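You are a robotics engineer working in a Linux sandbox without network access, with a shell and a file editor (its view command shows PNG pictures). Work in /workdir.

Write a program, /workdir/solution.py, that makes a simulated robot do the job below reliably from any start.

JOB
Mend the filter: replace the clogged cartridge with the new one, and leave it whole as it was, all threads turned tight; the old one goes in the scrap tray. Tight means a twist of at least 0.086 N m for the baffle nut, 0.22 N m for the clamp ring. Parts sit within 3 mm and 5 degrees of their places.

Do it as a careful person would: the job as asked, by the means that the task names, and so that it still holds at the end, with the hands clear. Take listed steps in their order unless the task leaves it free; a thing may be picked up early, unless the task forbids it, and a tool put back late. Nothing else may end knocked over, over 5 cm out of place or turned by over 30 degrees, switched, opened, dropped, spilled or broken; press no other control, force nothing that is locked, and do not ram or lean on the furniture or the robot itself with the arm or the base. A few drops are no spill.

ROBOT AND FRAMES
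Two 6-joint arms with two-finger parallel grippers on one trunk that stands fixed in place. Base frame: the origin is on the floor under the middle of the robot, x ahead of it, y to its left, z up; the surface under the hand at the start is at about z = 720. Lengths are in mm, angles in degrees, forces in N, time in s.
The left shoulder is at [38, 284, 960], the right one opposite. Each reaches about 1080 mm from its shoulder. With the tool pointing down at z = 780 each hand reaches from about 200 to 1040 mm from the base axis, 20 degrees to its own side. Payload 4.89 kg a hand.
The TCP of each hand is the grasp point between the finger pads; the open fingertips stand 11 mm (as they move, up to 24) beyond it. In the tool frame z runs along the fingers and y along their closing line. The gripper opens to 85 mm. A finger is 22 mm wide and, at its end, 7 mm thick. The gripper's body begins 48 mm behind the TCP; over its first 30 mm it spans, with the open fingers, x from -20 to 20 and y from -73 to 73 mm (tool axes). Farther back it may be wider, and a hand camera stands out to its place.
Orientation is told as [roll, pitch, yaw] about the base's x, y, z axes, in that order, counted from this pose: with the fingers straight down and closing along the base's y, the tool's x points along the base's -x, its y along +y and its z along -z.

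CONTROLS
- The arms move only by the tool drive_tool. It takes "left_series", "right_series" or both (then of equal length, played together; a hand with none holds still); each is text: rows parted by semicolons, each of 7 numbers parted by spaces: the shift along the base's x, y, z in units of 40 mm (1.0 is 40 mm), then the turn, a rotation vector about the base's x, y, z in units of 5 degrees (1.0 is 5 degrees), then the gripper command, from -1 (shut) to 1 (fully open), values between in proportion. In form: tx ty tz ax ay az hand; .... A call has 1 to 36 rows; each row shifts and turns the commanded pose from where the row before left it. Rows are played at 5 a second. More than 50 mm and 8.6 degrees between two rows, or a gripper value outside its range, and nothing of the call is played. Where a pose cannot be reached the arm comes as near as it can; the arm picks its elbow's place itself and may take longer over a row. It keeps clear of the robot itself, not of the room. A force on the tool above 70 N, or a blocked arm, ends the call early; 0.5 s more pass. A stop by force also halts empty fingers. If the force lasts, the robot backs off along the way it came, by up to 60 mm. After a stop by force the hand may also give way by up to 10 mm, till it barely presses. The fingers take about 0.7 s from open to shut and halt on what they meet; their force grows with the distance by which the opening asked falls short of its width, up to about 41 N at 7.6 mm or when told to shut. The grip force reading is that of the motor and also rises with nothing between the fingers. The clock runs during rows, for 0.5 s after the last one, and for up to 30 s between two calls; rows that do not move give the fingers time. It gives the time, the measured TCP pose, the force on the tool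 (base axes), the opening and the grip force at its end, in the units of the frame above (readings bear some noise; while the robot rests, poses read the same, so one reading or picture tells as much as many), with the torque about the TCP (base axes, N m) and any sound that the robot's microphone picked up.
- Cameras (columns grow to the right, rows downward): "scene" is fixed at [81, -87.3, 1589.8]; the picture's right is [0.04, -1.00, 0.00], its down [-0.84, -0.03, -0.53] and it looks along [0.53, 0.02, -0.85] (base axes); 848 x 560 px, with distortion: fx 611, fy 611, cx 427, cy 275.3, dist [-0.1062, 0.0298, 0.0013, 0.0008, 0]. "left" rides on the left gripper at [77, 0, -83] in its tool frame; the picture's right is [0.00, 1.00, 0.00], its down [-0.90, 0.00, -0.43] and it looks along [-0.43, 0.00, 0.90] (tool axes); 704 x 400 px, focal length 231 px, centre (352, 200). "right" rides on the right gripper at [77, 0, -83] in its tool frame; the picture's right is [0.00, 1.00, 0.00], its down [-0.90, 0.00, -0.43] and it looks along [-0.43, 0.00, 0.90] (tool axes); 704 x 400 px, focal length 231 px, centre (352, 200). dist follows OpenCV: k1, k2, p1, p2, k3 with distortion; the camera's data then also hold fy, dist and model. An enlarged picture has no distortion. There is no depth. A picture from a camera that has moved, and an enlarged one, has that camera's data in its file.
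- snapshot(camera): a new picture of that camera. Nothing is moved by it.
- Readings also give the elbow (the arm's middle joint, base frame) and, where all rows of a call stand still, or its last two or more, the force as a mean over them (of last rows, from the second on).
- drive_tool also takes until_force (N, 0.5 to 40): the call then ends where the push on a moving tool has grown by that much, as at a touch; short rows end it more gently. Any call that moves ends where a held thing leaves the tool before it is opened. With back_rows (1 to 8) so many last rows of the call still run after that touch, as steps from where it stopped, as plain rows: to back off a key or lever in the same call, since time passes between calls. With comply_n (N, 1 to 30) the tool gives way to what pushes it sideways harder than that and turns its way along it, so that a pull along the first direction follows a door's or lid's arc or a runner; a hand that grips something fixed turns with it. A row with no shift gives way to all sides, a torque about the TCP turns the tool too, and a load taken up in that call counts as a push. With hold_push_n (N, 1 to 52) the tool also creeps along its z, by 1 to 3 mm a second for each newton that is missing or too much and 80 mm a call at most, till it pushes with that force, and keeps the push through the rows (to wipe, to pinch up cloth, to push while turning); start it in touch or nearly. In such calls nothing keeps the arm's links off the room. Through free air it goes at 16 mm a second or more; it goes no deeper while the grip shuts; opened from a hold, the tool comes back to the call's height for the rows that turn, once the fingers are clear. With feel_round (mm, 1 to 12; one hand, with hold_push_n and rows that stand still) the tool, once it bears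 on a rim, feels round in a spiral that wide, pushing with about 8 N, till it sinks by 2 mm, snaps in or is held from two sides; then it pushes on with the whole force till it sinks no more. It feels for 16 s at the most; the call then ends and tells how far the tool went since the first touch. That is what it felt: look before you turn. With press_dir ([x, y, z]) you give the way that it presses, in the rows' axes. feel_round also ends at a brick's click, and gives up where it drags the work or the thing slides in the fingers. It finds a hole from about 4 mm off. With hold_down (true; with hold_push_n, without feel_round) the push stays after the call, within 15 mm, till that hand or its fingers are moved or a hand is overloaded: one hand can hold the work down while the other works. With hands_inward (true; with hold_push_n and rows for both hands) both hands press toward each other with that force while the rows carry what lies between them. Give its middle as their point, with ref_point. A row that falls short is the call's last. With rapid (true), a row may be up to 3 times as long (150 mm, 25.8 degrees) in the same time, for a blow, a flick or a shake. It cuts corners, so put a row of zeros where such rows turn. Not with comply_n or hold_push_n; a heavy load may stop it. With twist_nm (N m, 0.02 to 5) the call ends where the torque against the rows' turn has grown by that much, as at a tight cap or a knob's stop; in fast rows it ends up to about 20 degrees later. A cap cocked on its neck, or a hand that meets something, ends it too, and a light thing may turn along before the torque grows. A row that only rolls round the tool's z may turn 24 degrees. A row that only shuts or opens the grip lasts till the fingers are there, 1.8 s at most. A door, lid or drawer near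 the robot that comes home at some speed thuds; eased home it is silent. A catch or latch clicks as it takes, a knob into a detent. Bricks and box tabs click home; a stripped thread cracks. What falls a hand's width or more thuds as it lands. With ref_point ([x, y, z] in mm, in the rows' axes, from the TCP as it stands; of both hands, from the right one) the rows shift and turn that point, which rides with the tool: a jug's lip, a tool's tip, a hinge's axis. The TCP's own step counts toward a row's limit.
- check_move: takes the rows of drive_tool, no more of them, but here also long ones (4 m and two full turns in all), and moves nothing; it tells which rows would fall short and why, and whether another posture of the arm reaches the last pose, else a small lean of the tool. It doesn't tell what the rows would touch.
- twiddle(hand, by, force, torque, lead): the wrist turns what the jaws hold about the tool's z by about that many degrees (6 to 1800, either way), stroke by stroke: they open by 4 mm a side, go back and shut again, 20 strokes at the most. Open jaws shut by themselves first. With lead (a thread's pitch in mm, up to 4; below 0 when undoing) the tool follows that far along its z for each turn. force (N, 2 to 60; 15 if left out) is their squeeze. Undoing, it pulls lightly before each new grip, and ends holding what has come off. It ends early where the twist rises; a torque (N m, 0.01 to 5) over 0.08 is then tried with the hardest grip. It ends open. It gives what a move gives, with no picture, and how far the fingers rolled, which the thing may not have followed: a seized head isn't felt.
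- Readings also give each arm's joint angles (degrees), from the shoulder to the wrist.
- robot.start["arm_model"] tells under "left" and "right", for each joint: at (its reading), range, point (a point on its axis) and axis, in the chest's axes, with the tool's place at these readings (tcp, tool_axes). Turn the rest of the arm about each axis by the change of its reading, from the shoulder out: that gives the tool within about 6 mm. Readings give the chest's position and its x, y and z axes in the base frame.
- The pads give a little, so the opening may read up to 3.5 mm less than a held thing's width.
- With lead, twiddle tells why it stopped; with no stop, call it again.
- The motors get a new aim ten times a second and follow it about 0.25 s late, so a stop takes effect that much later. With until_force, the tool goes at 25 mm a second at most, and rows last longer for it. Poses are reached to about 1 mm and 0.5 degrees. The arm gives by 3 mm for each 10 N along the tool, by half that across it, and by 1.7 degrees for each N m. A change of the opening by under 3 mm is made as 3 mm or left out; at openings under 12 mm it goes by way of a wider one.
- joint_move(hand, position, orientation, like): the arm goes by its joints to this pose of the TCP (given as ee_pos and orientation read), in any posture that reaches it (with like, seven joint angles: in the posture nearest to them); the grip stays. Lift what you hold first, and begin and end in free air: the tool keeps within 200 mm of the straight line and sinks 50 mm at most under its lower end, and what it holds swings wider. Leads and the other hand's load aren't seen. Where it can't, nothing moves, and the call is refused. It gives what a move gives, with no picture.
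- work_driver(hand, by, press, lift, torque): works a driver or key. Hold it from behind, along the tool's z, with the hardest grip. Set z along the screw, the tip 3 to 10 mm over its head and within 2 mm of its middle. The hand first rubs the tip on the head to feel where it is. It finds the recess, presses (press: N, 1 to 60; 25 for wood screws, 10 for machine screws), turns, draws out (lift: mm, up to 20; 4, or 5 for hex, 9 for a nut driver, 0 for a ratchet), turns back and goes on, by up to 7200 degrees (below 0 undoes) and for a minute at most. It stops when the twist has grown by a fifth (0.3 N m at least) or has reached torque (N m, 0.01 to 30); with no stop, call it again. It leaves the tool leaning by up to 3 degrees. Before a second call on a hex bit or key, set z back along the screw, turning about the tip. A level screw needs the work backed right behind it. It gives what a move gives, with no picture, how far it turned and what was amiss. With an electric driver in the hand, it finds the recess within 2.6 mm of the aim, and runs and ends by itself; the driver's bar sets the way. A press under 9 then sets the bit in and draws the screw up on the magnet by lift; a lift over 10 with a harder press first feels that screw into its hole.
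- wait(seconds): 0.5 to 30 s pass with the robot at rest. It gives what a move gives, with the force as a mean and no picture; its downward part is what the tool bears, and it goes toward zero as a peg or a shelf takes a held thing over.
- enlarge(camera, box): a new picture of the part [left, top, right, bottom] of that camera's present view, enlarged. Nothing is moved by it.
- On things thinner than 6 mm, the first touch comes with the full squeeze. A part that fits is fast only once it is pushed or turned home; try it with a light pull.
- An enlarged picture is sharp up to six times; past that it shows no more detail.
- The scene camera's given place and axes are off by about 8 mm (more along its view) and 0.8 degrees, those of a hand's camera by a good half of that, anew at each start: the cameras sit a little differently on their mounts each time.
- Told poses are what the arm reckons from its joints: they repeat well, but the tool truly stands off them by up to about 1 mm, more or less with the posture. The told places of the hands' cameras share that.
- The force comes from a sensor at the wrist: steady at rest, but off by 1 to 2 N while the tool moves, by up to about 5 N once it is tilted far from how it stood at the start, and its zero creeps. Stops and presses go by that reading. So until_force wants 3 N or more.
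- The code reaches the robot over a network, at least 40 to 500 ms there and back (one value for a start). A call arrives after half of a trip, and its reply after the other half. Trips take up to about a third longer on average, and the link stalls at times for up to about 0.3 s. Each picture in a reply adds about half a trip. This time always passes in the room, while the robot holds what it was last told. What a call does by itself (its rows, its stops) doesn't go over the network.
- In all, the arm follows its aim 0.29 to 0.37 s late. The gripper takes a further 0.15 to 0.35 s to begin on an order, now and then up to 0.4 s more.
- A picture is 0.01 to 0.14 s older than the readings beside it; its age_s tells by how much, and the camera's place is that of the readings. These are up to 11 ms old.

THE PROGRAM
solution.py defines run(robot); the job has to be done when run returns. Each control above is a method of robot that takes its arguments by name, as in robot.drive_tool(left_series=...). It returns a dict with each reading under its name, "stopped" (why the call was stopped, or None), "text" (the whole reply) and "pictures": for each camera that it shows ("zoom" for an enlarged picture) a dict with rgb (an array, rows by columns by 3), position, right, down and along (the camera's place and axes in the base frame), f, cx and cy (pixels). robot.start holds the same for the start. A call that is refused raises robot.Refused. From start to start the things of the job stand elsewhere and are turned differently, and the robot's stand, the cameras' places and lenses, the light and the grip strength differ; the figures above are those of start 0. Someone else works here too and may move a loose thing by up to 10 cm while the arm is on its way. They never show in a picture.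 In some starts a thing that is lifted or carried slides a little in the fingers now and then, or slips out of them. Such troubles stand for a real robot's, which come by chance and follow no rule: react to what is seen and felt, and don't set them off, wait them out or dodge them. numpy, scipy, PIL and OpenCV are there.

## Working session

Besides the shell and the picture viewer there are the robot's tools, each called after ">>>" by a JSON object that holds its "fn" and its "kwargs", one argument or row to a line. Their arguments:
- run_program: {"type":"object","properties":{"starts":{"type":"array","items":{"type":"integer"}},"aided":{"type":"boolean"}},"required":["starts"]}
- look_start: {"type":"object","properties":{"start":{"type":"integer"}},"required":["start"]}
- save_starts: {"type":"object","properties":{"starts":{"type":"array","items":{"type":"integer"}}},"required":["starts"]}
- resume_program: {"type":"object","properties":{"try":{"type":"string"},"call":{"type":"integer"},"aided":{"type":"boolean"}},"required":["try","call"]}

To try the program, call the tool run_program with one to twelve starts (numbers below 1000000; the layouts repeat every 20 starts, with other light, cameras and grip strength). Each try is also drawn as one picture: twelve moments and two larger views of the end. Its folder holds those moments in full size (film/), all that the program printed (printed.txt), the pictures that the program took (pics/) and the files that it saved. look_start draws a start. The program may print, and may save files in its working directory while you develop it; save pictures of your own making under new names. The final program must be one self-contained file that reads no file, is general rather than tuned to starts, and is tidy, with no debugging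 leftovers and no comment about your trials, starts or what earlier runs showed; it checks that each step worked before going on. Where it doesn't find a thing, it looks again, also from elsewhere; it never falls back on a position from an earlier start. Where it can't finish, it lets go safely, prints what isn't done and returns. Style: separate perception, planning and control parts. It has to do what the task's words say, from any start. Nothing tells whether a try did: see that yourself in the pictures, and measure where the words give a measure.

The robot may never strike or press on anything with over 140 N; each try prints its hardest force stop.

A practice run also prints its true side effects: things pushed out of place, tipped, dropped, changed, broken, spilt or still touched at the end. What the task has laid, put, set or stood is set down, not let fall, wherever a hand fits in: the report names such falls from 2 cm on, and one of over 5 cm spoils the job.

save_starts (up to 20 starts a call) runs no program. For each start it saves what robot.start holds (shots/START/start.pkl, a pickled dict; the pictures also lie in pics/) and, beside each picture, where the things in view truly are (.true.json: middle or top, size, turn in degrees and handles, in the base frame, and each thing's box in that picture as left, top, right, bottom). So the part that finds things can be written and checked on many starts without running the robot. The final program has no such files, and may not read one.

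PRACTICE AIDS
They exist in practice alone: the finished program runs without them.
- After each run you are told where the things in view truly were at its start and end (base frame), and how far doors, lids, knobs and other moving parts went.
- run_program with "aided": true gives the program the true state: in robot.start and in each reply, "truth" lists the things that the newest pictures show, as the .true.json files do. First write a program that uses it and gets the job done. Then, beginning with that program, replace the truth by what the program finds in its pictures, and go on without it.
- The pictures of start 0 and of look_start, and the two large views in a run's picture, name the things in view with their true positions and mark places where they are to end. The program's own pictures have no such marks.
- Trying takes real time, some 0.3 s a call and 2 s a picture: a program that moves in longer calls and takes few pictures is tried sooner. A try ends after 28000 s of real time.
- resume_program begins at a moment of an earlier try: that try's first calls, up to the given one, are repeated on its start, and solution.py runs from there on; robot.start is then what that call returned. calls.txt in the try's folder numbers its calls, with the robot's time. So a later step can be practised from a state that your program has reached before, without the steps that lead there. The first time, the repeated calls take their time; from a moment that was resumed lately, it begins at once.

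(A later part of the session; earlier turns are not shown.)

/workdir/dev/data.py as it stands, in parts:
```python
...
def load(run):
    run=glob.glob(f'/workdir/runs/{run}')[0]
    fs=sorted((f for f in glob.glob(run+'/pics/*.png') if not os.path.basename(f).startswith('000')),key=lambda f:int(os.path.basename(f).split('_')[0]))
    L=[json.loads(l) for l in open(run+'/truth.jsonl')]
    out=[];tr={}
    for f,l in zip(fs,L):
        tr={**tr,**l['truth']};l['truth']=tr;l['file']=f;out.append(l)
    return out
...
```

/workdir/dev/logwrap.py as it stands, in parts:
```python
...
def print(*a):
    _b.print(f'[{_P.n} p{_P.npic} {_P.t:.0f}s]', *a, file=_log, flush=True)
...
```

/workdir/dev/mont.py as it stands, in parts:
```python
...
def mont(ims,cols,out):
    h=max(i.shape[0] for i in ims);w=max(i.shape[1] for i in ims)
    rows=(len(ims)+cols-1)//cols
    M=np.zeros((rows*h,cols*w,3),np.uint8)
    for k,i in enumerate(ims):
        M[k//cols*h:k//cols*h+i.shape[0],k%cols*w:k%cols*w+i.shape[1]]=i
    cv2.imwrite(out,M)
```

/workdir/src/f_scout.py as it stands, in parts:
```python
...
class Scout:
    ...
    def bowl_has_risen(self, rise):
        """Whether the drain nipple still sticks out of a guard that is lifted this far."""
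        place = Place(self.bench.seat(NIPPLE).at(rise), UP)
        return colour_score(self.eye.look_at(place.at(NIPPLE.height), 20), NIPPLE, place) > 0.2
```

```bash
cd /workdir && cat src/g_job.py
```

```text
# =============================================================================
# Control: the job
# =============================================================================

class Fitter:
    """Carries the parts and turns the threads, checking each step."""

    ATTEMPTS = 14

    def __init__(self, scout):
        self.scout, self.arm, self.bench = scout, scout.arm, scout.bench

    def _persist(self, attempt, complaint):
        """Repeat an attempt till it reports that its work is done."""
        for _ in range(self.ATTEMPTS):
            try:
                if attempt():
                    return
            except Mishap as mishap:
                print(f"Trying again: {mishap}")
                self.let_go()
        raise Failure(complaint)

    def let_go(self):
        """Leave the hand empty and in free air; what it still carries is set down."""
        arm, bench = self.arm, self.bench
        with suppress(Mishap):
            arm.rest()
        if arm.grasp and arm.opening > 3:
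            with suppress(Mishap):
                poses = bench.release_poses(arm.grasp, Goal.ASIDE, arm.side)
                arm.travel(bench, shifted(arm.first_reachable(poses), 60 * UP))
            with suppress(Mishap):
                arm.feel(at_height(arm.aim, bench.axis[2]))
            bench.places[arm.grasp.part] = arm.grasp.place(arm.pose)
        arm.grasp = None
        with suppress(Mishap):
            if arm.asked_opening < arm.opening - 2:
                arm.set_fingers(arm.opening + 14)
            arm.move(backed_off(arm.aim, 55), speed=60)
            arm.set_fingers(FULL_OPENING)

    # ---- carrying ----

    def bring(self, part, goal):
        """Get the part to its goal from wherever it is, and see that it is there."""
        def attempt():
            if goal is Goal.TRAY:
                self.scout.locate_tray()
            place = self.scout.locate(part)
            if self.bench.fulfils(part, goal):
                return True
            self._pick(part, place)
            straight = abs(self.arm.grasp.lean) < 15
            self._put(goal if straight or goal is Goal.TRAY else Goal.ASIDE)
            return False

        self._persist(attempt, f"the {part.name} is not {goal.value}")

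    def _grip(self, part):
        self.arm.set_fingers(0)
        if self.arm.opening < min(part.width, part.height) - 4:
            raise Mishap(f"the fingers did not close on the {part.name}")

    def _expect_unmoved(self, part, place):
        if place.tilt < 2 and abs(self.arm.pose[4]) < 5:
            seen = self.scout.glance(part, least=0.42)
            if seen is None or level_distance(seen.at(part.height), place.at(part.height)) > 3:
                raise Mishap(f"the {part.name} is no longer where it was")

    def _pick(self, part, place):
        arm, on_filter = self.arm, self.bench.on_filter(place)
        if part is NUT and on_filter and abs(place.foot[2] - self.bench.seat(NUT).foot[2]) < 8:
            self._unscrew(NUT_THREAD, max(place.foot[2] - self.bench.seat(NUT).foot[2], 0))
            arm.grasp = Grasp(NUT, NUT.hold * UP, -UP)
            return
        standoff = max(part.height - part.hold, 0) + 38
        hold = arm.first_reachable(self.bench.holds(part, place, arm.side),
                                   lambda hold: [backed_off(hold.pose, standoff + 20), hold.pose])
        pose, arm.asked_opening = hold.pose, hold.opening
        arm.travel(self.bench, backed_off(pose, standoff))
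        self._expect_unmoved(part, place)
        if arm.feel(pose) and np.linalg.norm((arm.pose - pose)[:3]) > 3:
            self.bench.note_snag(arm.pose, arm.opening)
            raise Mishap(f"the fingers met something on the way to the {part.name}")
        if not on_filter:
            self._expect_unmoved(part, place)
        self._grip(part)
        self.bench.snags.clear()
        grasp = Grasp.expected(part, place, arm.pose)
        if part is GUARD and on_filter:
            self._ease_guard_off()
        elif arm.feel(shifted(arm.aim, 10 * UP), force=12):
            raise Mishap(f"the {part.name} does not come up")
        arm.grasp = grasp

    def _ease_guard_off(self):
        """The bowl tends to cling inside the guard. Work the guard from side to side while
        the bowl is still held by its seat, till the drain nipple stays behind."""
        arm, gripped = self.arm, self.arm.aim
        low = shifted(gripped, 3 * UP)
        for round_number in range(8):
            arm.move(low, speed=25, bound=True)
            for yaw in 35 * round_number + np.array([0, 90, 180, 270]):
                arm.move(shifted(low, 3 * heading(yaw)), bound=True)
            arm.move(low, shifted(gripped, 9 * UP), speed=25, bound=True)
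            if arm.feel(shifted(gripped, 13 * UP), force=8):
                arm.feel(gripped)
                self.let_go()
                self.undo_ring()
                raise Mishap("the clamp ring had caught in its thread")
            if not self.scout.bowl_has_risen(arm.pose[2] - gripped[2]):
                return
        arm.feel(gripped)
        raise Mishap("the bowl sticks in its guard")

    def _put(self, goal):
        arm, bench, part = self.arm, self.bench, self.arm.grasp.part
        threaded = part is NUT and goal is Goal.SEAT
        best_yaw = bench.stroke_middles(NUT_THREAD, arm.side)[0] + 90 if threaded else 0.0
        headroom = bench.headroom(part, goal) * UP

        def plan():
            return arm.first_reachable(bench.release_poses(arm.grasp, goal, arm.side, best_yaw),
                                       lambda pose: [shifted(pose, headroom + 15 * UP), pose])

        arm.travel(bench, shifted(plan(), headroom))
        self.scout.check_grasp()
        pose = plan()
        arm.travel(bench, shifted(pose, headroom))
        arm.settle(shifted(pose, headroom))
        if threaded:
            pose = shifted(pose, NUT_THREAD.travel * UP)
        self._lower(pose)
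        bench.places[part] = arm.grasp.place(arm.pose)
        arm.grasp = None
        if threaded:
            self._run_down(NUT_THREAD, NUT_THREAD.travel, holding=True)
            bench.places[part] = bench.seat(part)
        else:
            arm.move(shifted(arm.aim, 0.4 * UP), bound=True)
            arm.set_fingers(arm.opening + 14)
        arm.move(backed_off(arm.aim, max(part.height - part.hold, 0) + 38), speed=70)
        arm.asked_opening = FULL_OPENING

    def _lower(self, pose):
        """Lower the held part till it bears, and make sure that it has come all the way."""
        arm = self.arm
        wanted = arm.grasp.place(pose).foot[2]
        for force in (5, 10):
            met = arm.pose[2] > pose[2] + 5 and arm.feel(shifted(pose, 4 * UP), force=force)
            met = met or arm.feel(shifted(pose, -7 * UP), speed=8, force=force, bound=True)
            if arm.grasp.place(arm.pose).foot[2] > wanted + 2.2:
                self.scout.check_grasp()
            if met and arm.grasp.place(arm.pose).foot[2] <= wanted + 2.2:
                return
        raise Mishap(f"the {arm.grasp.part.name} did not come to rest where it should")

    # ---- threads ----

    def _stroke_ends(self, thread):
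        """The clockwise and the anticlockwise end of the hand's sweep."""
        def path(middle):
            return [self.bench.thread_pose(thread, middle + side * (thread.sweep / 2 + 4))
                    for side in (1, -1)]

        middle = self.arm.first_reachable(self.bench.stroke_middles(thread, self.arm.side), path)
        return middle - thread.sweep / 2, middle + thread.sweep / 2

    def _come_in(self, thread, yaw, rise):
        pose = self.bench.thread_pose(thread, yaw, rise)
        self.arm.asked_opening = thread.part.width + 14
        self.arm.travel(self.bench, backed_off(pose, thread.standoff))
        if self.arm.feel(pose, force=8):
            raise Mishap(f"the fingers met something on the way to the {thread.part.name}")

    def _draw_back(self, thread):
        self.arm.move(backed_off(self.arm.aim, thread.standoff), speed=70)

    def _swing_to(self, thread, yaw, rise):
        """Take the open fingers round the part to a new hold."""
        pose = self.bench.thread_pose(thread, yaw, rise)
        self.arm.move(*self.bench.helix(pose, self.arm.aim[5], 0)[-2::-1], pose, turn_speed=90)
        self.arm.settle(pose)

    def _unscrew(self, thread, rise):
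        """Undo the thread under a light pull till the part comes off in the fingers."""
        arm, (start, end) = self.arm, self._stroke_ends(thread)
        gain = thread.lead * thread.sweep / 360
        self._come_in(thread, start, rise)
        for _ in range(int(1.6 * thread.travel / gain)):
            self._grip(thread.part)
            turn = self.bench.helix(shifted(arm.aim, 1.5 * UP), end, thread.lead)
            turned_height = arm.pose[2] + gain
            arm.move(*turn, shifted(turn[-1], 2 * UP), turn_speed=1.4 * thread.speed, bound=True)
            if arm.pose[2] > turned_height + 2 and not arm.feel(shifted(arm.aim, 5 * UP), force=8):
                return
            rise = min(rise + gain, thread.travel)
            arm.set_fingers(thread.part.width + 14)
            self._swing_to(thread, start, rise)
        raise Mishap(f"the {thread.part.name} does not come off")

    def _run_down(self, thread, rise, holding=False):
        """Turn the part clockwise till the twist rises; the fingers end open round it."""
        arm, (end, start) = self.arm, self._stroke_ends(thread)
        if not holding:
            self._come_in(thread, start, rise)
        for _ in range(int(1.6 * thread.travel / (thread.lead * thread.sweep / 360))):
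            if not holding:
                self._grip(thread.part)
                arm.feel(self.bench.thread_pose(thread, start, -1), speed=8, force=3.5, bound=True)
            rise = max(rise - thread.lead * (arm.aim[5] - end) / 360, 0)
            down = arm.move(*self.bench.helix(arm.aim, end, thread.lead),
                            turn_speed=thread.speed, bound=True, twist_nm=thread.felt)
            arm.set_fingers(thread.part.width + 14)
            if down:
                return
            holding = False
            self._swing_to(thread, start, rise)
        raise Mishap(f"the thread of the {thread.part.name} does not take")

    def _twist(self):
        """The torque on the hand about the filter's axis, N m."""
        lever = (self.arm.pose[:3] - self.bench.axis) / 1000
        return (self.arm.torque + np.cross(lever, self.arm.force))[2]

    def _tighten(self, thread):
        """Turn a part that is down in small steps; return whether it took the twist."""
        arm = self.arm
        self._come_in(thread, np.mean(self._stroke_ends(thread)) + 25, 0)
        twists = [self._twist()]
        self._grip(thread.part)
        while len(twists) < 22 and np.mean(twists[-2:]) - twists[0] < thread.wanted:
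            arm.move(*self.bench.helix(arm.aim, arm.aim[5] - 3, thread.lead), bound=True)
            twists.append(self._twist())
        arm.set_fingers(thread.part.width + 14)
        twist = np.mean(twists[-2:]) - self._twist()
        self._draw_back(thread)
        print(f"The {thread.part.name} took a twist of {twist:.2f} N m.")
        return twist >= 1.4 * thread.tight

    def _ring_rise(self):
        pose = self.bench.thread_pose(RING_THREAD, np.mean(self._stroke_ends(RING_THREAD)))
        self.arm.travel(self.bench, backed_off(pose, RING_THREAD.standoff))
        return self.scout.ring_rise()

    def undo_ring(self):
        """Undo the clamp ring and leave it lying loose round the guard."""
        arm = self.arm

        def attempt():
            self._unscrew(RING_THREAD, np.clip(self._ring_rise(), 0, RING_THREAD.travel))
            arm.feel(shifted(arm.aim, -11 * UP), speed=10, force=4, bound=True)
            arm.set_fingers(RING.width + 16)
            self._draw_back(RING_THREAD)
            return self._ring_rise() > RING_THREAD.travel / 2

        self._persist(attempt, "the clamp ring is not undone")

    def fasten_ring(self):
        def attempt():
            if self._ring_rise() > 1.5:
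                self._run_down(RING_THREAD, RING_THREAD.travel)
                self._draw_back(RING_THREAD)
                if self._ring_rise() > 1.5:
                    self.undo_ring()
                    return False
            return self._tighten(RING_THREAD)

        self._persist(attempt, "the clamp ring is not tight")

    def fasten_nut(self):
        def attempt():
            self.bring(NUT, Goal.SEAT)
            if self._tighten(NUT_THREAD):
                return True
            self._run_down(NUT_THREAD, 1.0)
            self._draw_back(NUT_THREAD)
            return False

        self._persist(attempt, "the baffle nut is not tight")

    def stand_clear(self):
        with suppress(Mishap):
            poses = viewpoints(self.bench.axis - [80, 0, 0], self.bench.axis[2] + 300, self.arm.side)
            self.arm.travel(self.bench, self.arm.first_reachable(poses))


STEPS = (
    ("find the tray and the new cartridge", lambda fitter: fitter.scout.survey()),
    ("undo the clamp ring", Fitter.undo_ring),
    ("take off the guard with the ring", lambda fitter: fitter.bring(GUARD, Goal.ASIDE)),
    ("take off the bowl", lambda fitter: fitter.bring(BOWL, Goal.ASIDE)),
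    ("take off the baffle nut", lambda fitter: fitter.bring(NUT, Goal.ASIDE)),
    ("put the clogged cartridge in the tray", lambda fitter: fitter.bring(OLD, Goal.TRAY)),
    ("fit the new cartridge", lambda fitter: fitter.bring(NEW, Goal.SEAT)),
    ("fit and tighten the baffle nut", Fitter.fasten_nut),
    ("fit the bowl", lambda fitter: fitter.bring(BOWL, Goal.SEAT)),
    ("fit the guard with the ring", lambda fitter: fitter.bring(GUARD, Goal.SEAT)),
    ("tighten the clamp ring", Fitter.fasten_ring),
)


def run(robot):
    fitter, left_to_do = None, list(STEPS)
    try:
        fitter = Fitter(find_filter({side: Eye(Arm(robot, side)) for side in SHOULDERS}))
        for _, step in STEPS:
            step(fitter)
            left_to_do.pop(0)
        print("The filter is mended.")
    except Failure as failure:
        print(f"Stopped: {failure}. Not done: {'; '.join(name for name, _ in left_to_do)}.")
        if fitter:
            fitter.let_go()
    if fitter:
        fitter.stand_clear()
```

```bash
cd /workdir && ls runs | tail -15; cat dev/build.sh dev/sum.sh dev/lg.sh dev/tr.py dev/lib.py dev/hooks.py dev/logwrap.py dev/x_slip.py
```

```text
026_start74
026_start77
026_start78
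027_start62
027_start63
027_start64
027_start65
027_start66
027_start68
027_start70
027_start75
027_start77
027_start78
027_start80
027_start85
cd /workdir; if [ "$1" = final ]; then cat src/*.py > solution.py; else cat src/*.py dev/hooks.py "$@" dev/logwrap.py > solution.py; fi; python3 -c "
import ast;ast.parse(open('/workdir/solution.py').read())"; wc -l solution.py
cd /workdir; for d in runs/$1_start*; do echo "== $d $(grep handiest $d/log.txt | tail -1 | awk '{print $NF}') $(tail -1 $d/log.txt)"; grep -E "Trying|Stopped|took a|_search|again|Error" $d/log.txt | cut -c1-170 | sed 's/The \(.*\) took a twist of/\1/' | head -${2:-12}; done
awk -v a=$2 -v b=$3 '{n=substr($1,2)+0; if(n>=a&&n<=b)print}' /workdir/runs/$1/log.txt | grep -v "\[\] \[\]" | sed 's/find <genexpr>//' | cut -c1-150
#!/usr/bin/env python3
# usage: tr.py RUN first last [names]
import sys,re
run,a,b=sys.argv[1],int(sys.argv[2]),int(sys.argv[3]); names=sys.argv[4].split(',') if len(sys.argv)>4 else []
for l in open(f'/workdir/runs/{run}/trace.txt'):
    n=int(l.split()[0])
    if a<=n<=b:
        if ' check_move ' in l and 'every row' in l: continue
        m=re.search(r'(\[\]|"\]|\'\]) ((new|filter|bowl|baffle|clamp|clogged) \[.*)$',l)
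        head,tr=(l[:m.start(2)],m.group(2)) if m else (l.rstrip(),'')
        head=re.sub(r"'(left|right)_series': ",'',head).replace('drive_tool ','').replace(', ',',').replace("'",'')
        head=re.sub(r'\((left|right) hand\): ','',head); head=re.sub(r'; the commanded pose now.*?got','',head).replace('the force on the tool changed by as much as was asked','FORCE')
        if 'enlarge' in head: head=' '.join(head.split()[:3])
        print(head[:330],' | '.join(t.strip().replace(', ',',') for t in tr.split('|') if t.split() and t.split()[0] in names))
import sys;sys.path.insert(0,'/workdir/dev')
import glob,time,pickle
for _f in sorted(glob.glob('/workdir/src/*.py')): exec(compile(open(_f).read(),_f,'exec'))
from data import *;from mont import *
np.set_printoptions(suppress=True, precision=2, linewidth=200)
def mk(p,err=np.zeros(9),white=None): return View(p,Camera.told(p).corrected(err),white_of(p) if white is None else white)
def draw(view,items,scale=1):
    im=cv2.resize(np.clip(view.rgb[:,:,::-1],0,255).astype(np.uint8),None,fx=scale,fy=scale,interpolation=cv2.INTER_CUBIC if scale>1 else cv2.INTER_AREA)
    for part,place in items:
        p,n,s=outline(view.camera,part,place)
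        for q in p[s]: cv2.circle(im,tuple(np.rint(np.clip(((q+.5)*scale-.5)*8,-1e6,1e6)).astype(int).tolist()),7,(0,255,0),-1,cv2.LINE_AA,3)
    return im
import re as _re
def calib(run):
    t=open(glob.glob(f'/workdir/runs/{run}')[0]+'/log.txt').read()
    m=_re.findall(r'solve_mount.*?array\((\[.*?\])\), array\((\[.*?\])\)',t)[-1]
    return np.array(eval(m[0])),np.array(eval(m[1]))-118*UP
def runview(run,n):
    d=glob.glob(f'/workdir/runs/{run}')[0];err,axis=calib(run)
    side=_re.findall(r'handiest_side\s+-> (\w+)',open(d+'/log.txt').read())[-1]
    return mk(pic(load(run)[n-1]),err,white_of(pic(f'{d}/pics/000_{side}.png'))),axis

# ---- dev hooks ----
import sys as _sys
_find=find
def find(views,part,*a,**k):
    r=_find(views,part,*a,**k)
    print('   find',_sys._getframe(1).f_code.co_name,part.name,[(p.at(part.height/2).round(1).tolist(),round(float(p.tilt),1),round(float(p.score),2),round(float(colour_score(views[0],part,p)),2)) for p in r[:1]],[round(float(p.score),2) for p in r[1:]])
    return r
def _wrap(o,n,show=True):
    f=o[n] if isinstance(o,dict) else getattr(o,n)
    def g(*a,**k):
        d=[getattr(x,'name',None) or getattr(getattr(x,'part',None),'name','') for x in a]
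        if not show: print('>',n,*d)
        r=f(*a,**k)
        if show: print('  ',n,*d,'->',a[0].arm.grasp.foot if n=='check_grasp' else r,a[0].arm.grasp.lean if n=='check_grasp' else '')
        return r
    o.__setitem__(n,g) if isinstance(o,dict) else setattr(o,n,g)
for _n in ('solve_mount','find_tray','handiest_side'): _wrap(globals(),_n)
for _n in ('ring_rise','bowl_has_risen','check_grasp'): _wrap(Scout,_n)
_wrap(Fitter,'_twist')
for _n in ('bring','_pick','_put','_unscrew','_run_down','_tighten','let_go'): _wrap(Fitter,_n,False)
for _n in ('_inspect','_search'): _wrap(Scout,_n,False)

# ---- dev logging wrapper ----
import builtins as _b, json as _json, time as _time
np.set_printoptions(suppress=True, precision=2, linewidth=200)
_log = open('log.txt', 'w'); _calls = open('trace.txt', 'w'); _tr = open('truth.jsonl', 'w')
class _Proxy:
    def __init__(s, robot):
        s._r = robot; s.start = robot.start; s.Refused = robot.Refused; s.n = 0; s.t = 0; s.truth = {}; s.npic = 0; s.tag = ''
        s._take(robot.start)
    def _take(s, r):
        for t in r.get('truth', []):
            if 'centre' in t: s.truth[t['name']] = t
    def __getattr__(s, name):
        def call(**kw):
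            r = getattr(s._r, name)(**kw); s.n += 1; s.t = r.get('time_s', s.t); s._take(r)
            side = 'left' if 'left_series' in kw or kw.get('hand') == 'left' else 'right'
            opts = {k: (v.count(';') + 1 if k.endswith('series') else v) for k, v in kw.items()}
            extra = [l for l in r['text'].split('\n') if not l.startswith(('left_', 'right_', 'chest', 'time_s', 'left joints', 'right joints'))]
            rd = [r.get(f'{side}_{k}') for k in ('ee_pos', 'orientation', 'force', 'wrist_torque', 'opening', 'grasp_force')] if 'time_s' in r else ''
            mine = {t['name']: t for t in r.get('truth', []) if 'centre' in t and any(k in t['name'] for k in ('cartr', 'bowl', 'nut', 'clamp ring'))}
            tr = ' | '.join(f"{n.split()[0]} {t['centre']} y{t['yaw']} t{t['tilt']}" for n, t in mine.items()).replace('.0', '')
            _b.print(s.n, s.t, name, opts, rd, extra, tr, file=_calls, flush=True)
            if r.get('pictures'):
                s.npic += 1; _b.print(_json.dumps(dict(pic=s.npic, call=s.n, tag=s.tag, truth=mine)), file=_tr, flush=True)
            return r
        return call
_P = None
def print(*a):
    _b.print(f'[{_P.n} p{_P.npic} {_P.t:.0f}s]', *a, file=_log, flush=True)
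_run = run
def run(robot):
    global _P
    _P = _Proxy(robot); t = _time.process_time()
    try: _run(_P)
    finally: print('cpu', round(_time.process_time() - t))

# ---- dev: inject slips early in a carry ----
_put0=Fitter._put; _state={}; _series0=Arm._series; _play0=Arm._play
_CASES=[(GUARD,Goal.ASIDE),(BOWL,Goal.ASIDE),(NUT,Goal.ASIDE),(OLD,Goal.TRAY)]
_NDROP=3
def _putx(self,goal):
    part=self.arm.grasp.part
    if 'rng' not in _state:
        rng=_state['rng']=np.random.default_rng(int(abs(self.bench.axis.sum())*1000))
        _state['todo']=[_CASES[i] for i in rng.choice(len(_CASES),min(_NDROP,len(_CASES)),replace=False)]
    if (part,goal) in _state['todo']:
        _state['todo'].remove((part,goal)); _state['row']=int(_state['rng'].integers(1,8)); print('SLIP again',part.name,goal.name,_state['row'])
    return _put0(self,goal)
def _playx(self,poses,bound,**stops):
    if 'row' not in _state: return _play0(self,poses,bound,**stops)
    k=min(_state.pop('row'),len(poses)-1); poses=(list(poses)+[poses[-1]]*8)[:k+6]
    key=f'{self.side}_series'; rows=[r.split() for r in self._series(poses)[key].split(';')]
    for r in rows[k:k+4]: r[-1]=f'{2*(self.opening+3)/85-1:.3f}'
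    self.aim=poses[-1].copy(); self._read(self.robot.drive_tool(**{key:'; '.join(' '.join(r) for r in rows)})); self.aim=self.pose.copy()
    self.rest(0.6)
    raise Mishap('dev slip')
Fitter._put=_putx; Arm._play=_playx
STEPS=STEPS[:6]
```

```bash
cd /workdir && R=$(ls -d runs/*027*start65*); ls $R; cat $R/printed.txt | head -30; ls $R/pics | head -80
```

```text
calls.txt
film
film.png
log.txt
pics
printed.txt
solution.py
trace.txt
truth.jsonl
000_left.json
000_left.png
000_right.json
000_right.png
000_scene.json
000_scene.png
005_zoom.json
005_zoom.png
014_zoom.json
014_zoom.png
019_zoom.json
019_zoom.png
024_zoom.json
024_zoom.png
029_zoom.json
029_zoom.png
034_zoom.json
034_zoom.png
038_zoom.json
038_zoom.png
043_zoom.json
043_zoom.png
048_zoom.json
048_zoom.png
053_zoom.json
053_zoom.png
056_zoom.json
056_zoom.png
060_zoom.json
060_zoom.png
064_zoom.json
064_zoom.png
136_zoom.json
136_zoom.png
140_zoom.json
140_zoom.png
143_zoom.json
143_zoom.png
154_zoom.json
154_zoom.png
158_zoom.json
158_zoom.png
163_zoom.json
163_zoom.png
165_zoom.json
165_zoom.png
176_zoom.json
176_zoom.png
180_zoom.json
180_zoom.png
183_zoom.json
183_zoom.png
186_zoom.json
186_zoom.png
190_zoom.json
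190_zoom.png
194_zoom.json
194_zoom.png
198_zoom.json
198_zoom.png
202_zoom.json
202_zoom.png
206_zoom.json
206_zoom.png
210_zoom.json
210_zoom.png
213_zoom.json
213_zoom.png
217_zoom.json
217_zoom.png
```

```bash
cd /workdir && sh dev/lg.sh 027_start65 130 200; python3 dev/tr.py 027_start65 140 180 filter,bowl,clamp
```

```text
[132 p19 254s]    find fits bowl guard [([503.1, 72.7, 758.5], 0.1, 0.82, 1.0)] [0.82, 0.81]
[132 p19 254s]    check_grasp  -> [-0.35  0.29 55.53] -0.21997362488229727
[134 p20 256s]    find fits bowl guard [([503.2, 72.7, 758.4], 0.1, 0.81, 1.0)] [0.81, 0.66]
[134 p20 256s]    check_grasp  -> [-0.52  0.31 55.59] -0.11209702194676954
[134 p20 256s] Trying again: the bowl guard did not come to rest where it should
[134 p20 256s] > let_go 
[144 p21 273s]    find glance bowl guard [([504.5, 72.4, 755.7], 0.3, 0.89, 0.99)] []
[144 p21 273s] > bring  bowl ASIDE
[147 p22 277s] > _inspect  bowl 
[153 p24 286s] > _search  bowl 
[177 p32 486s] Stopped: the bowl was not found. Not done: take off the bowl; take off the baffle nut; put the clogged cartridge in the tray.
[177 p32 486s] > let_go 
[182 p32 515s] cpu 203
140 269.3 {5} [[502.3,72.1,833.3],[0.0,-0.1,-0.3],[-0.3,0.2,-0.6],[-0.05,-0.03,-0.01],58.8,0.1] []  filter [503,73,760] y-135 t0 | bowl [503,72,758] y-135 t0 | clamp [503,72,728] y-132 t0
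141 270.9 {1} [[502.3,72.1,833.3],[0.0,-0.1,-0.3],[-0.1,-0.1,-0.6],[-0.01,0.0,-0.02],84.9,0.1] []  filter [503,73,760] y-135 t0 | bowl [503,72,758] y-135 t0 | clamp [503,72,728] y-132 t0
143 272.9 {3} [[503.0,72.4,858.8],[0.0,-0.1,-0.3],[-0.1,-0.3,-0.3],[0.04,0.0,-0.01],84.9,0.0] []  filter [503,73,760] y-135 t0 | bowl [503,72,758] y-135 t0 | clamp [503,72,728] y-132 t0
144 272.9 enlarge filter [503,73,760] y-135 t0 | bowl [503,72,758] y-135 t0 | clamp [503,72,728] y-132 t0
146 276.7 {7} [[583.3,-18.3,910.3],[0.1,-0.1,0.2],[-0.3,0.1,-0.4],[-0.03,-0.04,-0.02],84.9,0.1] []  filter [503,73,760] y-135 t0 | bowl [503,72,758] y-135 t0 | clamp [503,72,728] y-132 t0
147 276.7 enlarge filter [503,73,760] y-135 t0 | bowl [503,72,758] y-135 t0 | clamp [503,72,728] y-132 t0
149 280.6 {9} [[583.4,-18.0,939.5],[-0.2,0.0,-50.1],[0.0,0.1,-0.6],[-0.01,0.01,-0.01],84.9,0.0] []  filter [503,73,760] y-135 t0 | bowl [503,72,758] y-135 t0 | clamp [503,72,728] y-132 t0
150 280.6 enlarge filter [503,73,760] y-135 t0 | bowl [503,72,758] y-135 t0 | clamp [503,72,728] y-132 t0
152 285.9 {15} [[583.6,-18.0,939.6],[-0.1,0.0,50.0],[0.5,-0.1,-0.7],[0.01,0.1,-0.01],84.9,0.0] []  filter [503,73,760] y-135 t0 | bowl [503,72,758] y-135 t0 | clamp [503,72,728] y-132 t0
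153 285.9 enlarge filter [503,73,760] y-135 t0 | bowl [503,72,758] y-135 t0 | clamp [503,72,728] y-132 t0
155 291.9 {9} [[583.3,-17.7,980.7],[0.1,-0.1,0.4],[0.2,-0.6,-0.9],[0.06,0.03,0.0],84.9,0.1] []  filter [503,73,760] y-135 t0 | bowl [503,72,758] y-135 t0 | clamp [503,72,728] y-132 t0
156 291.9 enlarge filter [503,73,760] y-135 t0 | bowl [503,72,758] y-135 t0 | clamp [503,72,728] y-132 t0
158 322.5 {7} [[453.2,-17.6,1090.5],[-0.1,0.0,-0.1],[-0.1,-0.5,-0.1],[0.06,0.01,0.01],84.9,0.0] []  filter [503,73,760] y-135 t0 | bowl [503,72,758] y-135 t0 | clamp [503,72,728] y-132 t0
159 322.5 enlarge filter [503,73,760] y-135 t0 | bowl [503,72,758] y-135 t0 | clamp [503,72,728] y-132 t0
161 345.8 {7} [[643.6,-17.7,1089.2],[-0.1,0.2,-0.1],[-0.3,-0.4,0.0],[0.04,-0.03,-0.01],84.9,0.1] []  filter [503,73,760] y-135 t0 | bowl [503,72,758] y-135 t0 | clamp [503,72,728] y-132 t0
162 345.8 enlarge filter [503,73,760] y-135 t0 | bowl [503,72,758] y-135 t0 | clamp [503,72,728] y-132 t0
164 375.1 {8} [[523.1,-188.1,1090.4],[0.1,0.0,0.0],[0.1,0.6,-0.2],[-0.09,0.03,0.0],84.9,0.0] []  filter [503,73,760] y-135 t0 | bowl [503,72,758] y-135 t0 | clamp [503,72,728] y-132 t0
165 375.1 enlarge filter [503,73,760] y-135 t0 | bowl [503,72,758] y-135 t0 | clamp [503,72,728] y-132 t0
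167 408.6 {11} [[523.0,152.3,1089.9],[0.0,0.0,0.0],[0.4,0.1,-0.1],[-0.05,0.06,0.0],84.9,0.1] []  filter [503,73,760] y-135 t0 | bowl [503,72,758] y-135 t0 | clamp [503,72,728] y-132 t0
168 408.6 enlarge filter [503,73,760] y-135 t0 | bowl [503,72,758] y-135 t0 | clamp [503,72,728] y-132 t0
170 440.0 {9} [[323.6,-17.6,1090.9],[0.1,-0.1,0.0],[0.1,0.4,0.1],[-0.07,0.04,0.0],84.9,0.0] []  filter [503,73,760] y-135 t0 | bowl [503,72,758] y-135 t0 | clamp [503,72,728] y-132 t0
171 440.0 enlarge filter [503,73,760] y-135 t0 | bowl [503,72,758] y-135 t0 | clamp [503,72,728] y-132 t0
173 455.6 {11} [[664.5,-132.2,1090.1],[0.1,0.0,0.0],[0.6,0.5,-0.5],[-0.09,0.11,0.01],84.9,0.2] []  filter [503,73,760] y-135 t0 | bowl [503,72,758] y-135 t0 | clamp [503,72,728] y-132 t0
174 455.6 enlarge filter [503,73,760] y-135 t0 | bowl [503,72,758] y-135 t0 | clamp [503,72,728] y-132 t0
176 485.5 {9} [[703.6,133.0,1090.6],[-0.2,0.0,0.0],[0.3,0.0,-0.1],[-0.04,0.03,-0.03],84.9,0.0] []  filter [503,73,760] y-135 t0 | bowl [503,72,758] y-135 t0 | clamp [503,72,728] y-132 t0
177 485.5 enlarge filter [503,73,760] y-135 t0 | bowl [503,72,758] y-135 t0 | clamp [503,72,728] y-132 t0
178 508.7 {3} [[703.6,132.7,1090.5],[-0.1,0.0,0.0],[0.3,-0.2,-0.1],[0.0,0.02,-0.03],84.9,0.2] []  filter [503,73,760] y-135 t0 | bowl [503,72,758] y-135 t0 | clamp [503,72,728] y-132 t0
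179 510.7 {5} [[703.5,132.2,1145.3],[-0.1,0.0,0.0],[0.1,0.8,-0.5],[-0.13,0.03,-0.01],84.9,0.1] []  filter [503,73,760] y-135 t0 | bowl [503,72,758] y-135 t0 | clamp [503,72,728] y-132 t0
180 511.9 {1} [[703.3,132.2,1145.6],[-0.1,0.0,0.0],[0.0,0.6,-0.3],[-0.1,0.01,-0.02],84.9,0.1] []  filter [503,73,760] y-135 t0 | bowl [503,72,758] y-135 t0 | clamp [503,72,728] y-132 t0
```

```bash
cd /workdir && cat dev/data.py dev/mont.py; python3 - <<'E'
import cv2,numpy as np
ims=[cv2.imread(f'/workdir/runs/027_start65/pics/{n}_zoom.png') for n in (143,154,158,163,165,176)]
print([i.shape for i in ims])
ims=[cv2.resize(i,(640,364)) for i in ims]
cv2.imwrite('/workdir/dev/m.png',np.vstack([np.hstack(ims[:2]),np.hstack(ims[2:4]),np.hstack(ims[4:])]))
E
```

```text
import json,glob,os,cv2,numpy as np
def load(run):
    run=glob.glob(f'/workdir/runs/{run}')[0]
    fs=sorted((f for f in glob.glob(run+'/pics/*.png') if not os.path.basename(f).startswith('000')),key=lambda f:int(os.path.basename(f).split('_')[0]))
    L=[json.loads(l) for l in open(run+'/truth.jsonl')]
    out=[];tr={}
    for f,l in zip(fs,L):
        tr={**tr,**l['truth']};l['truth']=tr;l['file']=f;out.append(l)
    return out
def pic(f):
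    if isinstance(f,dict): f=f['file']
    d=json.load(open(f[:-4]+'.json'));d['rgb']=cv2.imread(f)[:,:,::-1].copy();return d
def poses(run):
    run=glob.glob(f'/workdir/runs/{run}')[0];P={};last=None
    import re
    for l in open(run+'/trace.txt'):
        m=re.search(r'\[\[([^\]]*)\], \[([^\]]*)\]',l)
        if m and l.split()[2] not in('enlarge','snapshot'): last=np.array(eval(m.group(1)+','+m.group(2)))
        P[int(l.split()[0])]=last
    return P
import cv2,numpy as np,sys
def mont(ims,cols,out):
    h=max(i.shape[0] for i in ims);w=max(i.shape[1] for i in ims)
    rows=(len(ims)+cols-1)//cols
    M=np.zeros((rows*h,cols*w,3),np.uint8)
    for k,i in enumerate(ims):
        M[k//cols*h:k//cols*h+i.shape[0],k%cols*w:k%cols*w+i.shape[1]]=i
    cv2.imwrite(out,M)
[(400, 704, 3), (400, 704, 3), (400, 704, 3), (400, 704, 3), (400, 704, 3), (400, 704, 3)]
```

View /workdir/dev/m.png

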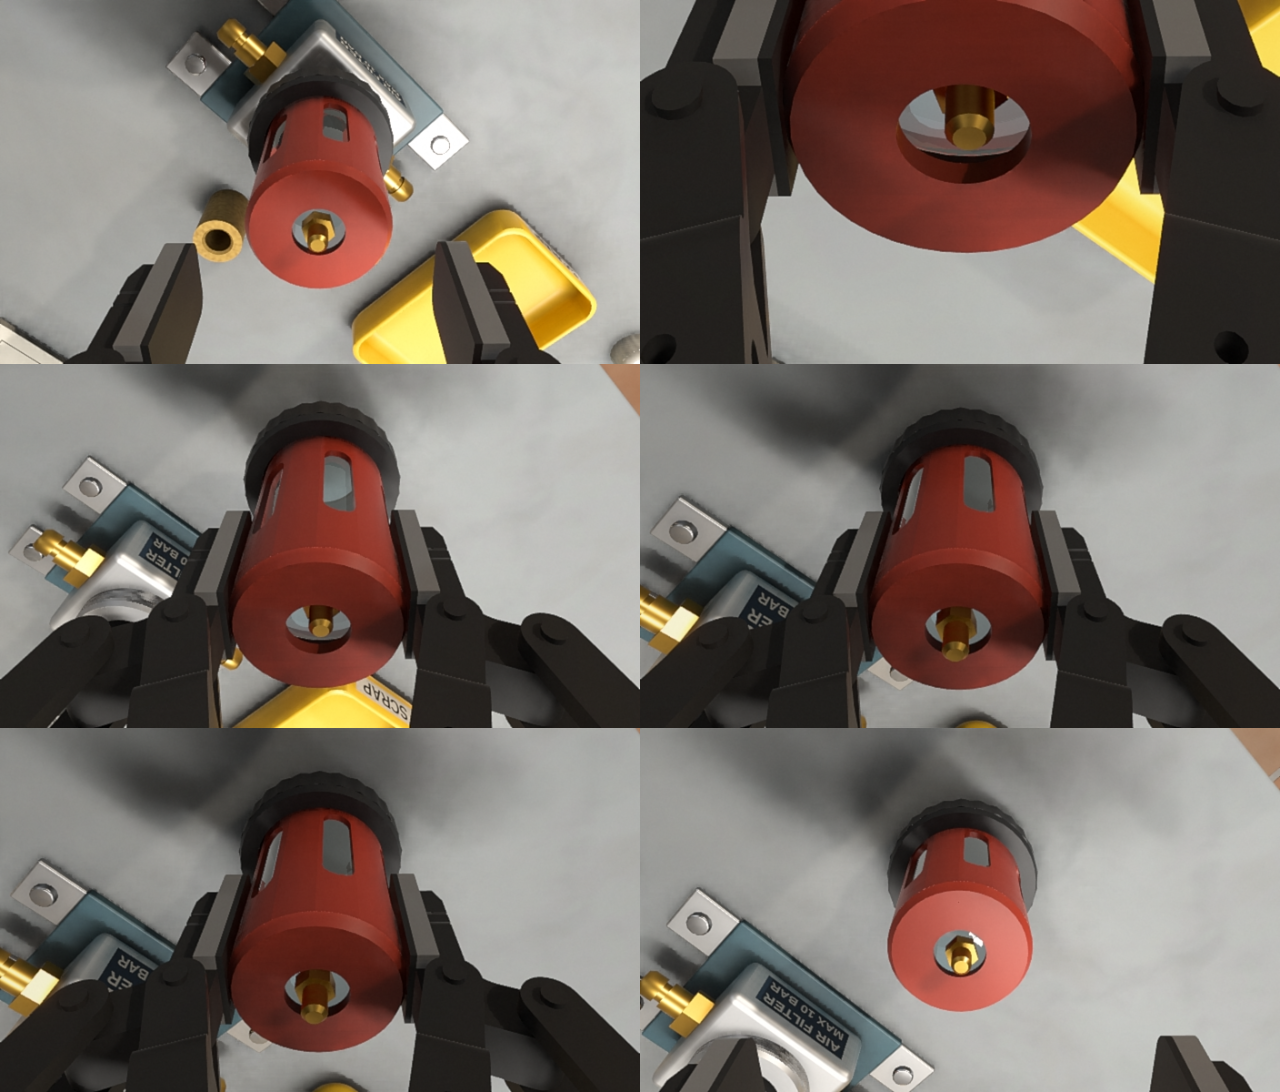

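```bash
cd /workdir && python3 dev/tr.py 027_start65 112 134 filter,bowl,clamp | cut -c1-260; cat dev/t_nipple.py; grep -h "bowl_has_risen" runs/02[3-7]_*/log.txt | awk '{print $NF}' | sort | uniq -c
```

```text
113 225.5 {3} [[583.1,-17.6,876.3],[0.0,0.2,-0.1],[-0.2,-0.1,-0.5],[0.02,0.01,-0.01],60.3,0.1] []  filter [584,-17,804] y-135 t0 | bowl [584,-17,802] y-135 t0 | clamp [583,-18,770] y-131 t0
114 225.5 enlarge filter [584,-17,804] y-135 t0 | bowl [584,-17,802] y-135 t0 | clamp [583,-18,770] y-131 t0
115 229.6 {11,until_force: 5.0} [[583.2,-17.7,822.7],[0.0,0.1,-0.2],[-0.2,-0.3,-0.6],[0.01,-0.02,0.01],60.3,0.1] []  filter [584,-17,804] y-135 t0 | bowl [584,-17,802] y-135 t0 | clamp [583,-18,770] y-131 t0
116 232.0 {1} [[583.2,-17.7,822.6],[0.0,0.1,-0.2],[-0.2,-0.5,-0.3],[0.03,-0.04,0.01],44.1,39.6] []  filter [584,-18,804] y-135 t0 | bowl [584,-17,802] y-135 t0 | clamp [583,-18,770] y-131 t0
117 233.2 {1} [[583.2,-17.3,825.2],[0.0,0.2,-0.2],[0.1,-0.7,-1.1],[0.09,0.03,0.0],44.1,39.2] []  filter [584,-18,807] y-135 t0 | bowl [584,-17,805] y-135 t0 | clamp [583,-18,770] y-131 t0
118 234.5 {1} [[584.0,-17.8,825.0],[-0.1,0.7,-0.1],[-8.6,-1.1,0.9],[-0.04,0.34,0.04],44.1,39.3] []  filter [584,-18,807] y-135 t1 | bowl [584,-18,805] y-135 t1 | clamp [583,-18,770] y-131 t0
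119 235.8 {1} [[582.9,-16.8,825.0],[-0.5,-0.1,-0.2],[-1.2,-5.6,-1.5],[-0.24,0.09,-0.04],44.1,40.4] []  filter [583,-17,807] y-135 t1 | bowl [584,-17,805] y-135 t1 | clamp [583,-18,770] y-131 t0
120 237.0 {1} [[581.8,-17.4,825.1],[0.0,-0.4,-0.1],[2.3,-0.7,-1.3],[-0.04,-0.12,0.0],44.1,39.9] []  filter [582,-18,807] y-135 t1 | bowl [583,-17,805] y-135 t0 | clamp [583,-18,770] y-131 t0
121 238.2 {1} [[582.9,-18.9,824.6],[0.5,0.0,-0.1],[-1.1,3.6,-0.1],[0.19,0.0,0.0],44.1,39.3] []  filter [583,-18,804] y-135 t0 | bowl [583,-19,804] y-135 t1 | clamp [583,-18,770] y-131 t0
122 239.8 {3} [[583.1,-17.8,831.7],[0.0,-0.2,-0.1],[-0.2,-0.3,-1.7],[0.03,-0.02,0.0],44.1,39.7] []  filter [584,-18,805] y-135 t2 | bowl [584,-18,811] y-135 t0 | clamp [584,-18,775] y-131 t0
123 241.0 {1,until_force: 8} [[583.2,-17.8,835.2],[0.1,-0.2,-0.1],[-0.1,-0.5,-1.6],[0.05,-0.02,0.0],44.1,39.4] []  filter [584,-18,809] y-135 t2 | bowl [584,-18,815] y-135 t0 | clamp [584,-18,778] y-131 t0
124 241.0 enlarge filter [584,-18,809] y-135 t2 | bowl [584,-18,815] y-135 t0 | clamp [584,-18,778] y-131 t0
126 246.6 {15} [[502.2,72.4,815.3],[0.0,-0.2,-0.1],[-0.4,-0.2,-1.2],[0.03,-0.03,0.01],44.1,39.6] []  filter [503,73,789] y-135 t2 | bowl [503,73,795] y-135 t0 | clamp [503,72,758] y-131 t0
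127 246.6 enlarge filter [503,73,789] y-135 t2 | bowl [503,73,795] y-135 t0 | clamp [503,72,758] y-131 t0
129 249.8 {3} [[502.2,72.4,814.9],[0.1,-0.2,-0.1],[0.0,-0.1,-1.3],[0.01,0.02,0.01],44.1,39.9] []  filter [503,73,789] y-135 t2 | bowl [503,73,795] y-135 t0 | clamp [503,72,758] y-131 t0
130 252.2 {7,until_force: 5} [[502.4,72.7,780.5],[0.1,-0.2,-0.1],[-0.1,-0.2,-0.3],[0.01,-0.01,0.01],44.1,39.7] []  filter [503,72,760] y-135 t0 | bowl [503,73,760] y-135 t0 | clamp [503,72,728] y-131 t0
131 254.0 {7,until_force: 5} [[502.6,72.4,778.5],[0.0,-0.1,0.2],[0.3,-0.1,0.0],[0.01,-0.01,-0.01],44.1,39.7] ["stopped in row 4 FORCE"]  filter [503,72,760] y-135 t0 | bowl [503,73,758] y-135 t0 | clamp [503,72,728] y-131 t0
132 254.0 enlarge filter [503,72,760] y-135 t0 | bowl [503,73,758] y-135 t0 | clamp [503,72,728] y-131 t0
133 256.5 {6,until_force: 10} [[502.6,72.4,778.5],[0.0,0.0,0.2],[-0.1,-0.1,0.5],[-0.01,-0.02,-0.01],44.1,39.6] ["stopped in row 4 FORCE"]  filter [503,72,760] y-135 t0 | bowl [503,73,758] y-135 t0 | clamp [503,72,728] y-131 t0
134 256.5 enlarge filter [503,72,760] y-135 t0 | bowl [503,73,758] y-135 t0 | clamp [503,72,728] y-131 t0
exec(open('/workdir/dev/lib.py').read())
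import re
TIP=replace(NIPPLE,colours={"brass":((3,79),(2,81),(1,81))})
res={True:[],False:[]}
for d in sorted(glob.glob('/workdir/runs/02[2346]_start*')):
    run=d.split('/')[-1];R=load(run)
    for a in open(d+'/log.txt'):
        m=re.match(r'\[(\d+) p(\d+) .*find rise_of drain',a)
        if not m: continue
        n=int(m.group(2));v,ax=runview(run,n);t=R[n-1]['truth']
        rise=t['bowl guard']['centre'][2]-802;stuck=t['filter bowl']['centre'][2]>809
        s=float(colour_score(v,TIP,Place(ax+(44+rise)*UP,UP)))
        f=find([v],NIPPLE,Place(disc_points(ax+44*UP,2.5,.8)[:,None]+np.outer(range(8,16),UP),UP),np.array([1,1,2,.5,.5,.5]),least=.2)
        res[stuck].append((round(s,2),round(float(f[0].score),2) if f else 0))
for k in res: print(k,sorted(res[k]))
     15 False
      9 True
```

```bash
cd /workdir && python3 - <<'E'
exec(open('dev/lib.py').read())
ims=[]
for d in sorted(glob.glob('runs/02[67]_*')):
    run=d.split('/')[1]
    L=load(run)
    for m in _re.finditer(r'\[(\d+) p(\d+) \d+s\]\s+bowl_has_risen.*-> (\w+)',open(d+'/log.txt').read()):
        l=L[int(m.group(2))-1]
        im=cv2.resize(cv2.imread(l['file'])[0:300,180:520],(204,180))
        t=l['truth']; b=[v for k,v in t.items() if k.startswith('filter')][0]['centre'][2]; g=[v for k,v in t.items() if k.startswith('bowl')][0]['centre'][2]
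        cv2.putText(im,f"{run[1:3]}_{run[9:]} {m.group(3)[0]} b{b-804:.0f} g{g-802:.0f}",(2,14),0,.45,(255,255,255),1)
        ims.append(im)
print(len(ims)); mont(ims,7,'/workdir/dev/m.png')
E
```

```text
24
```

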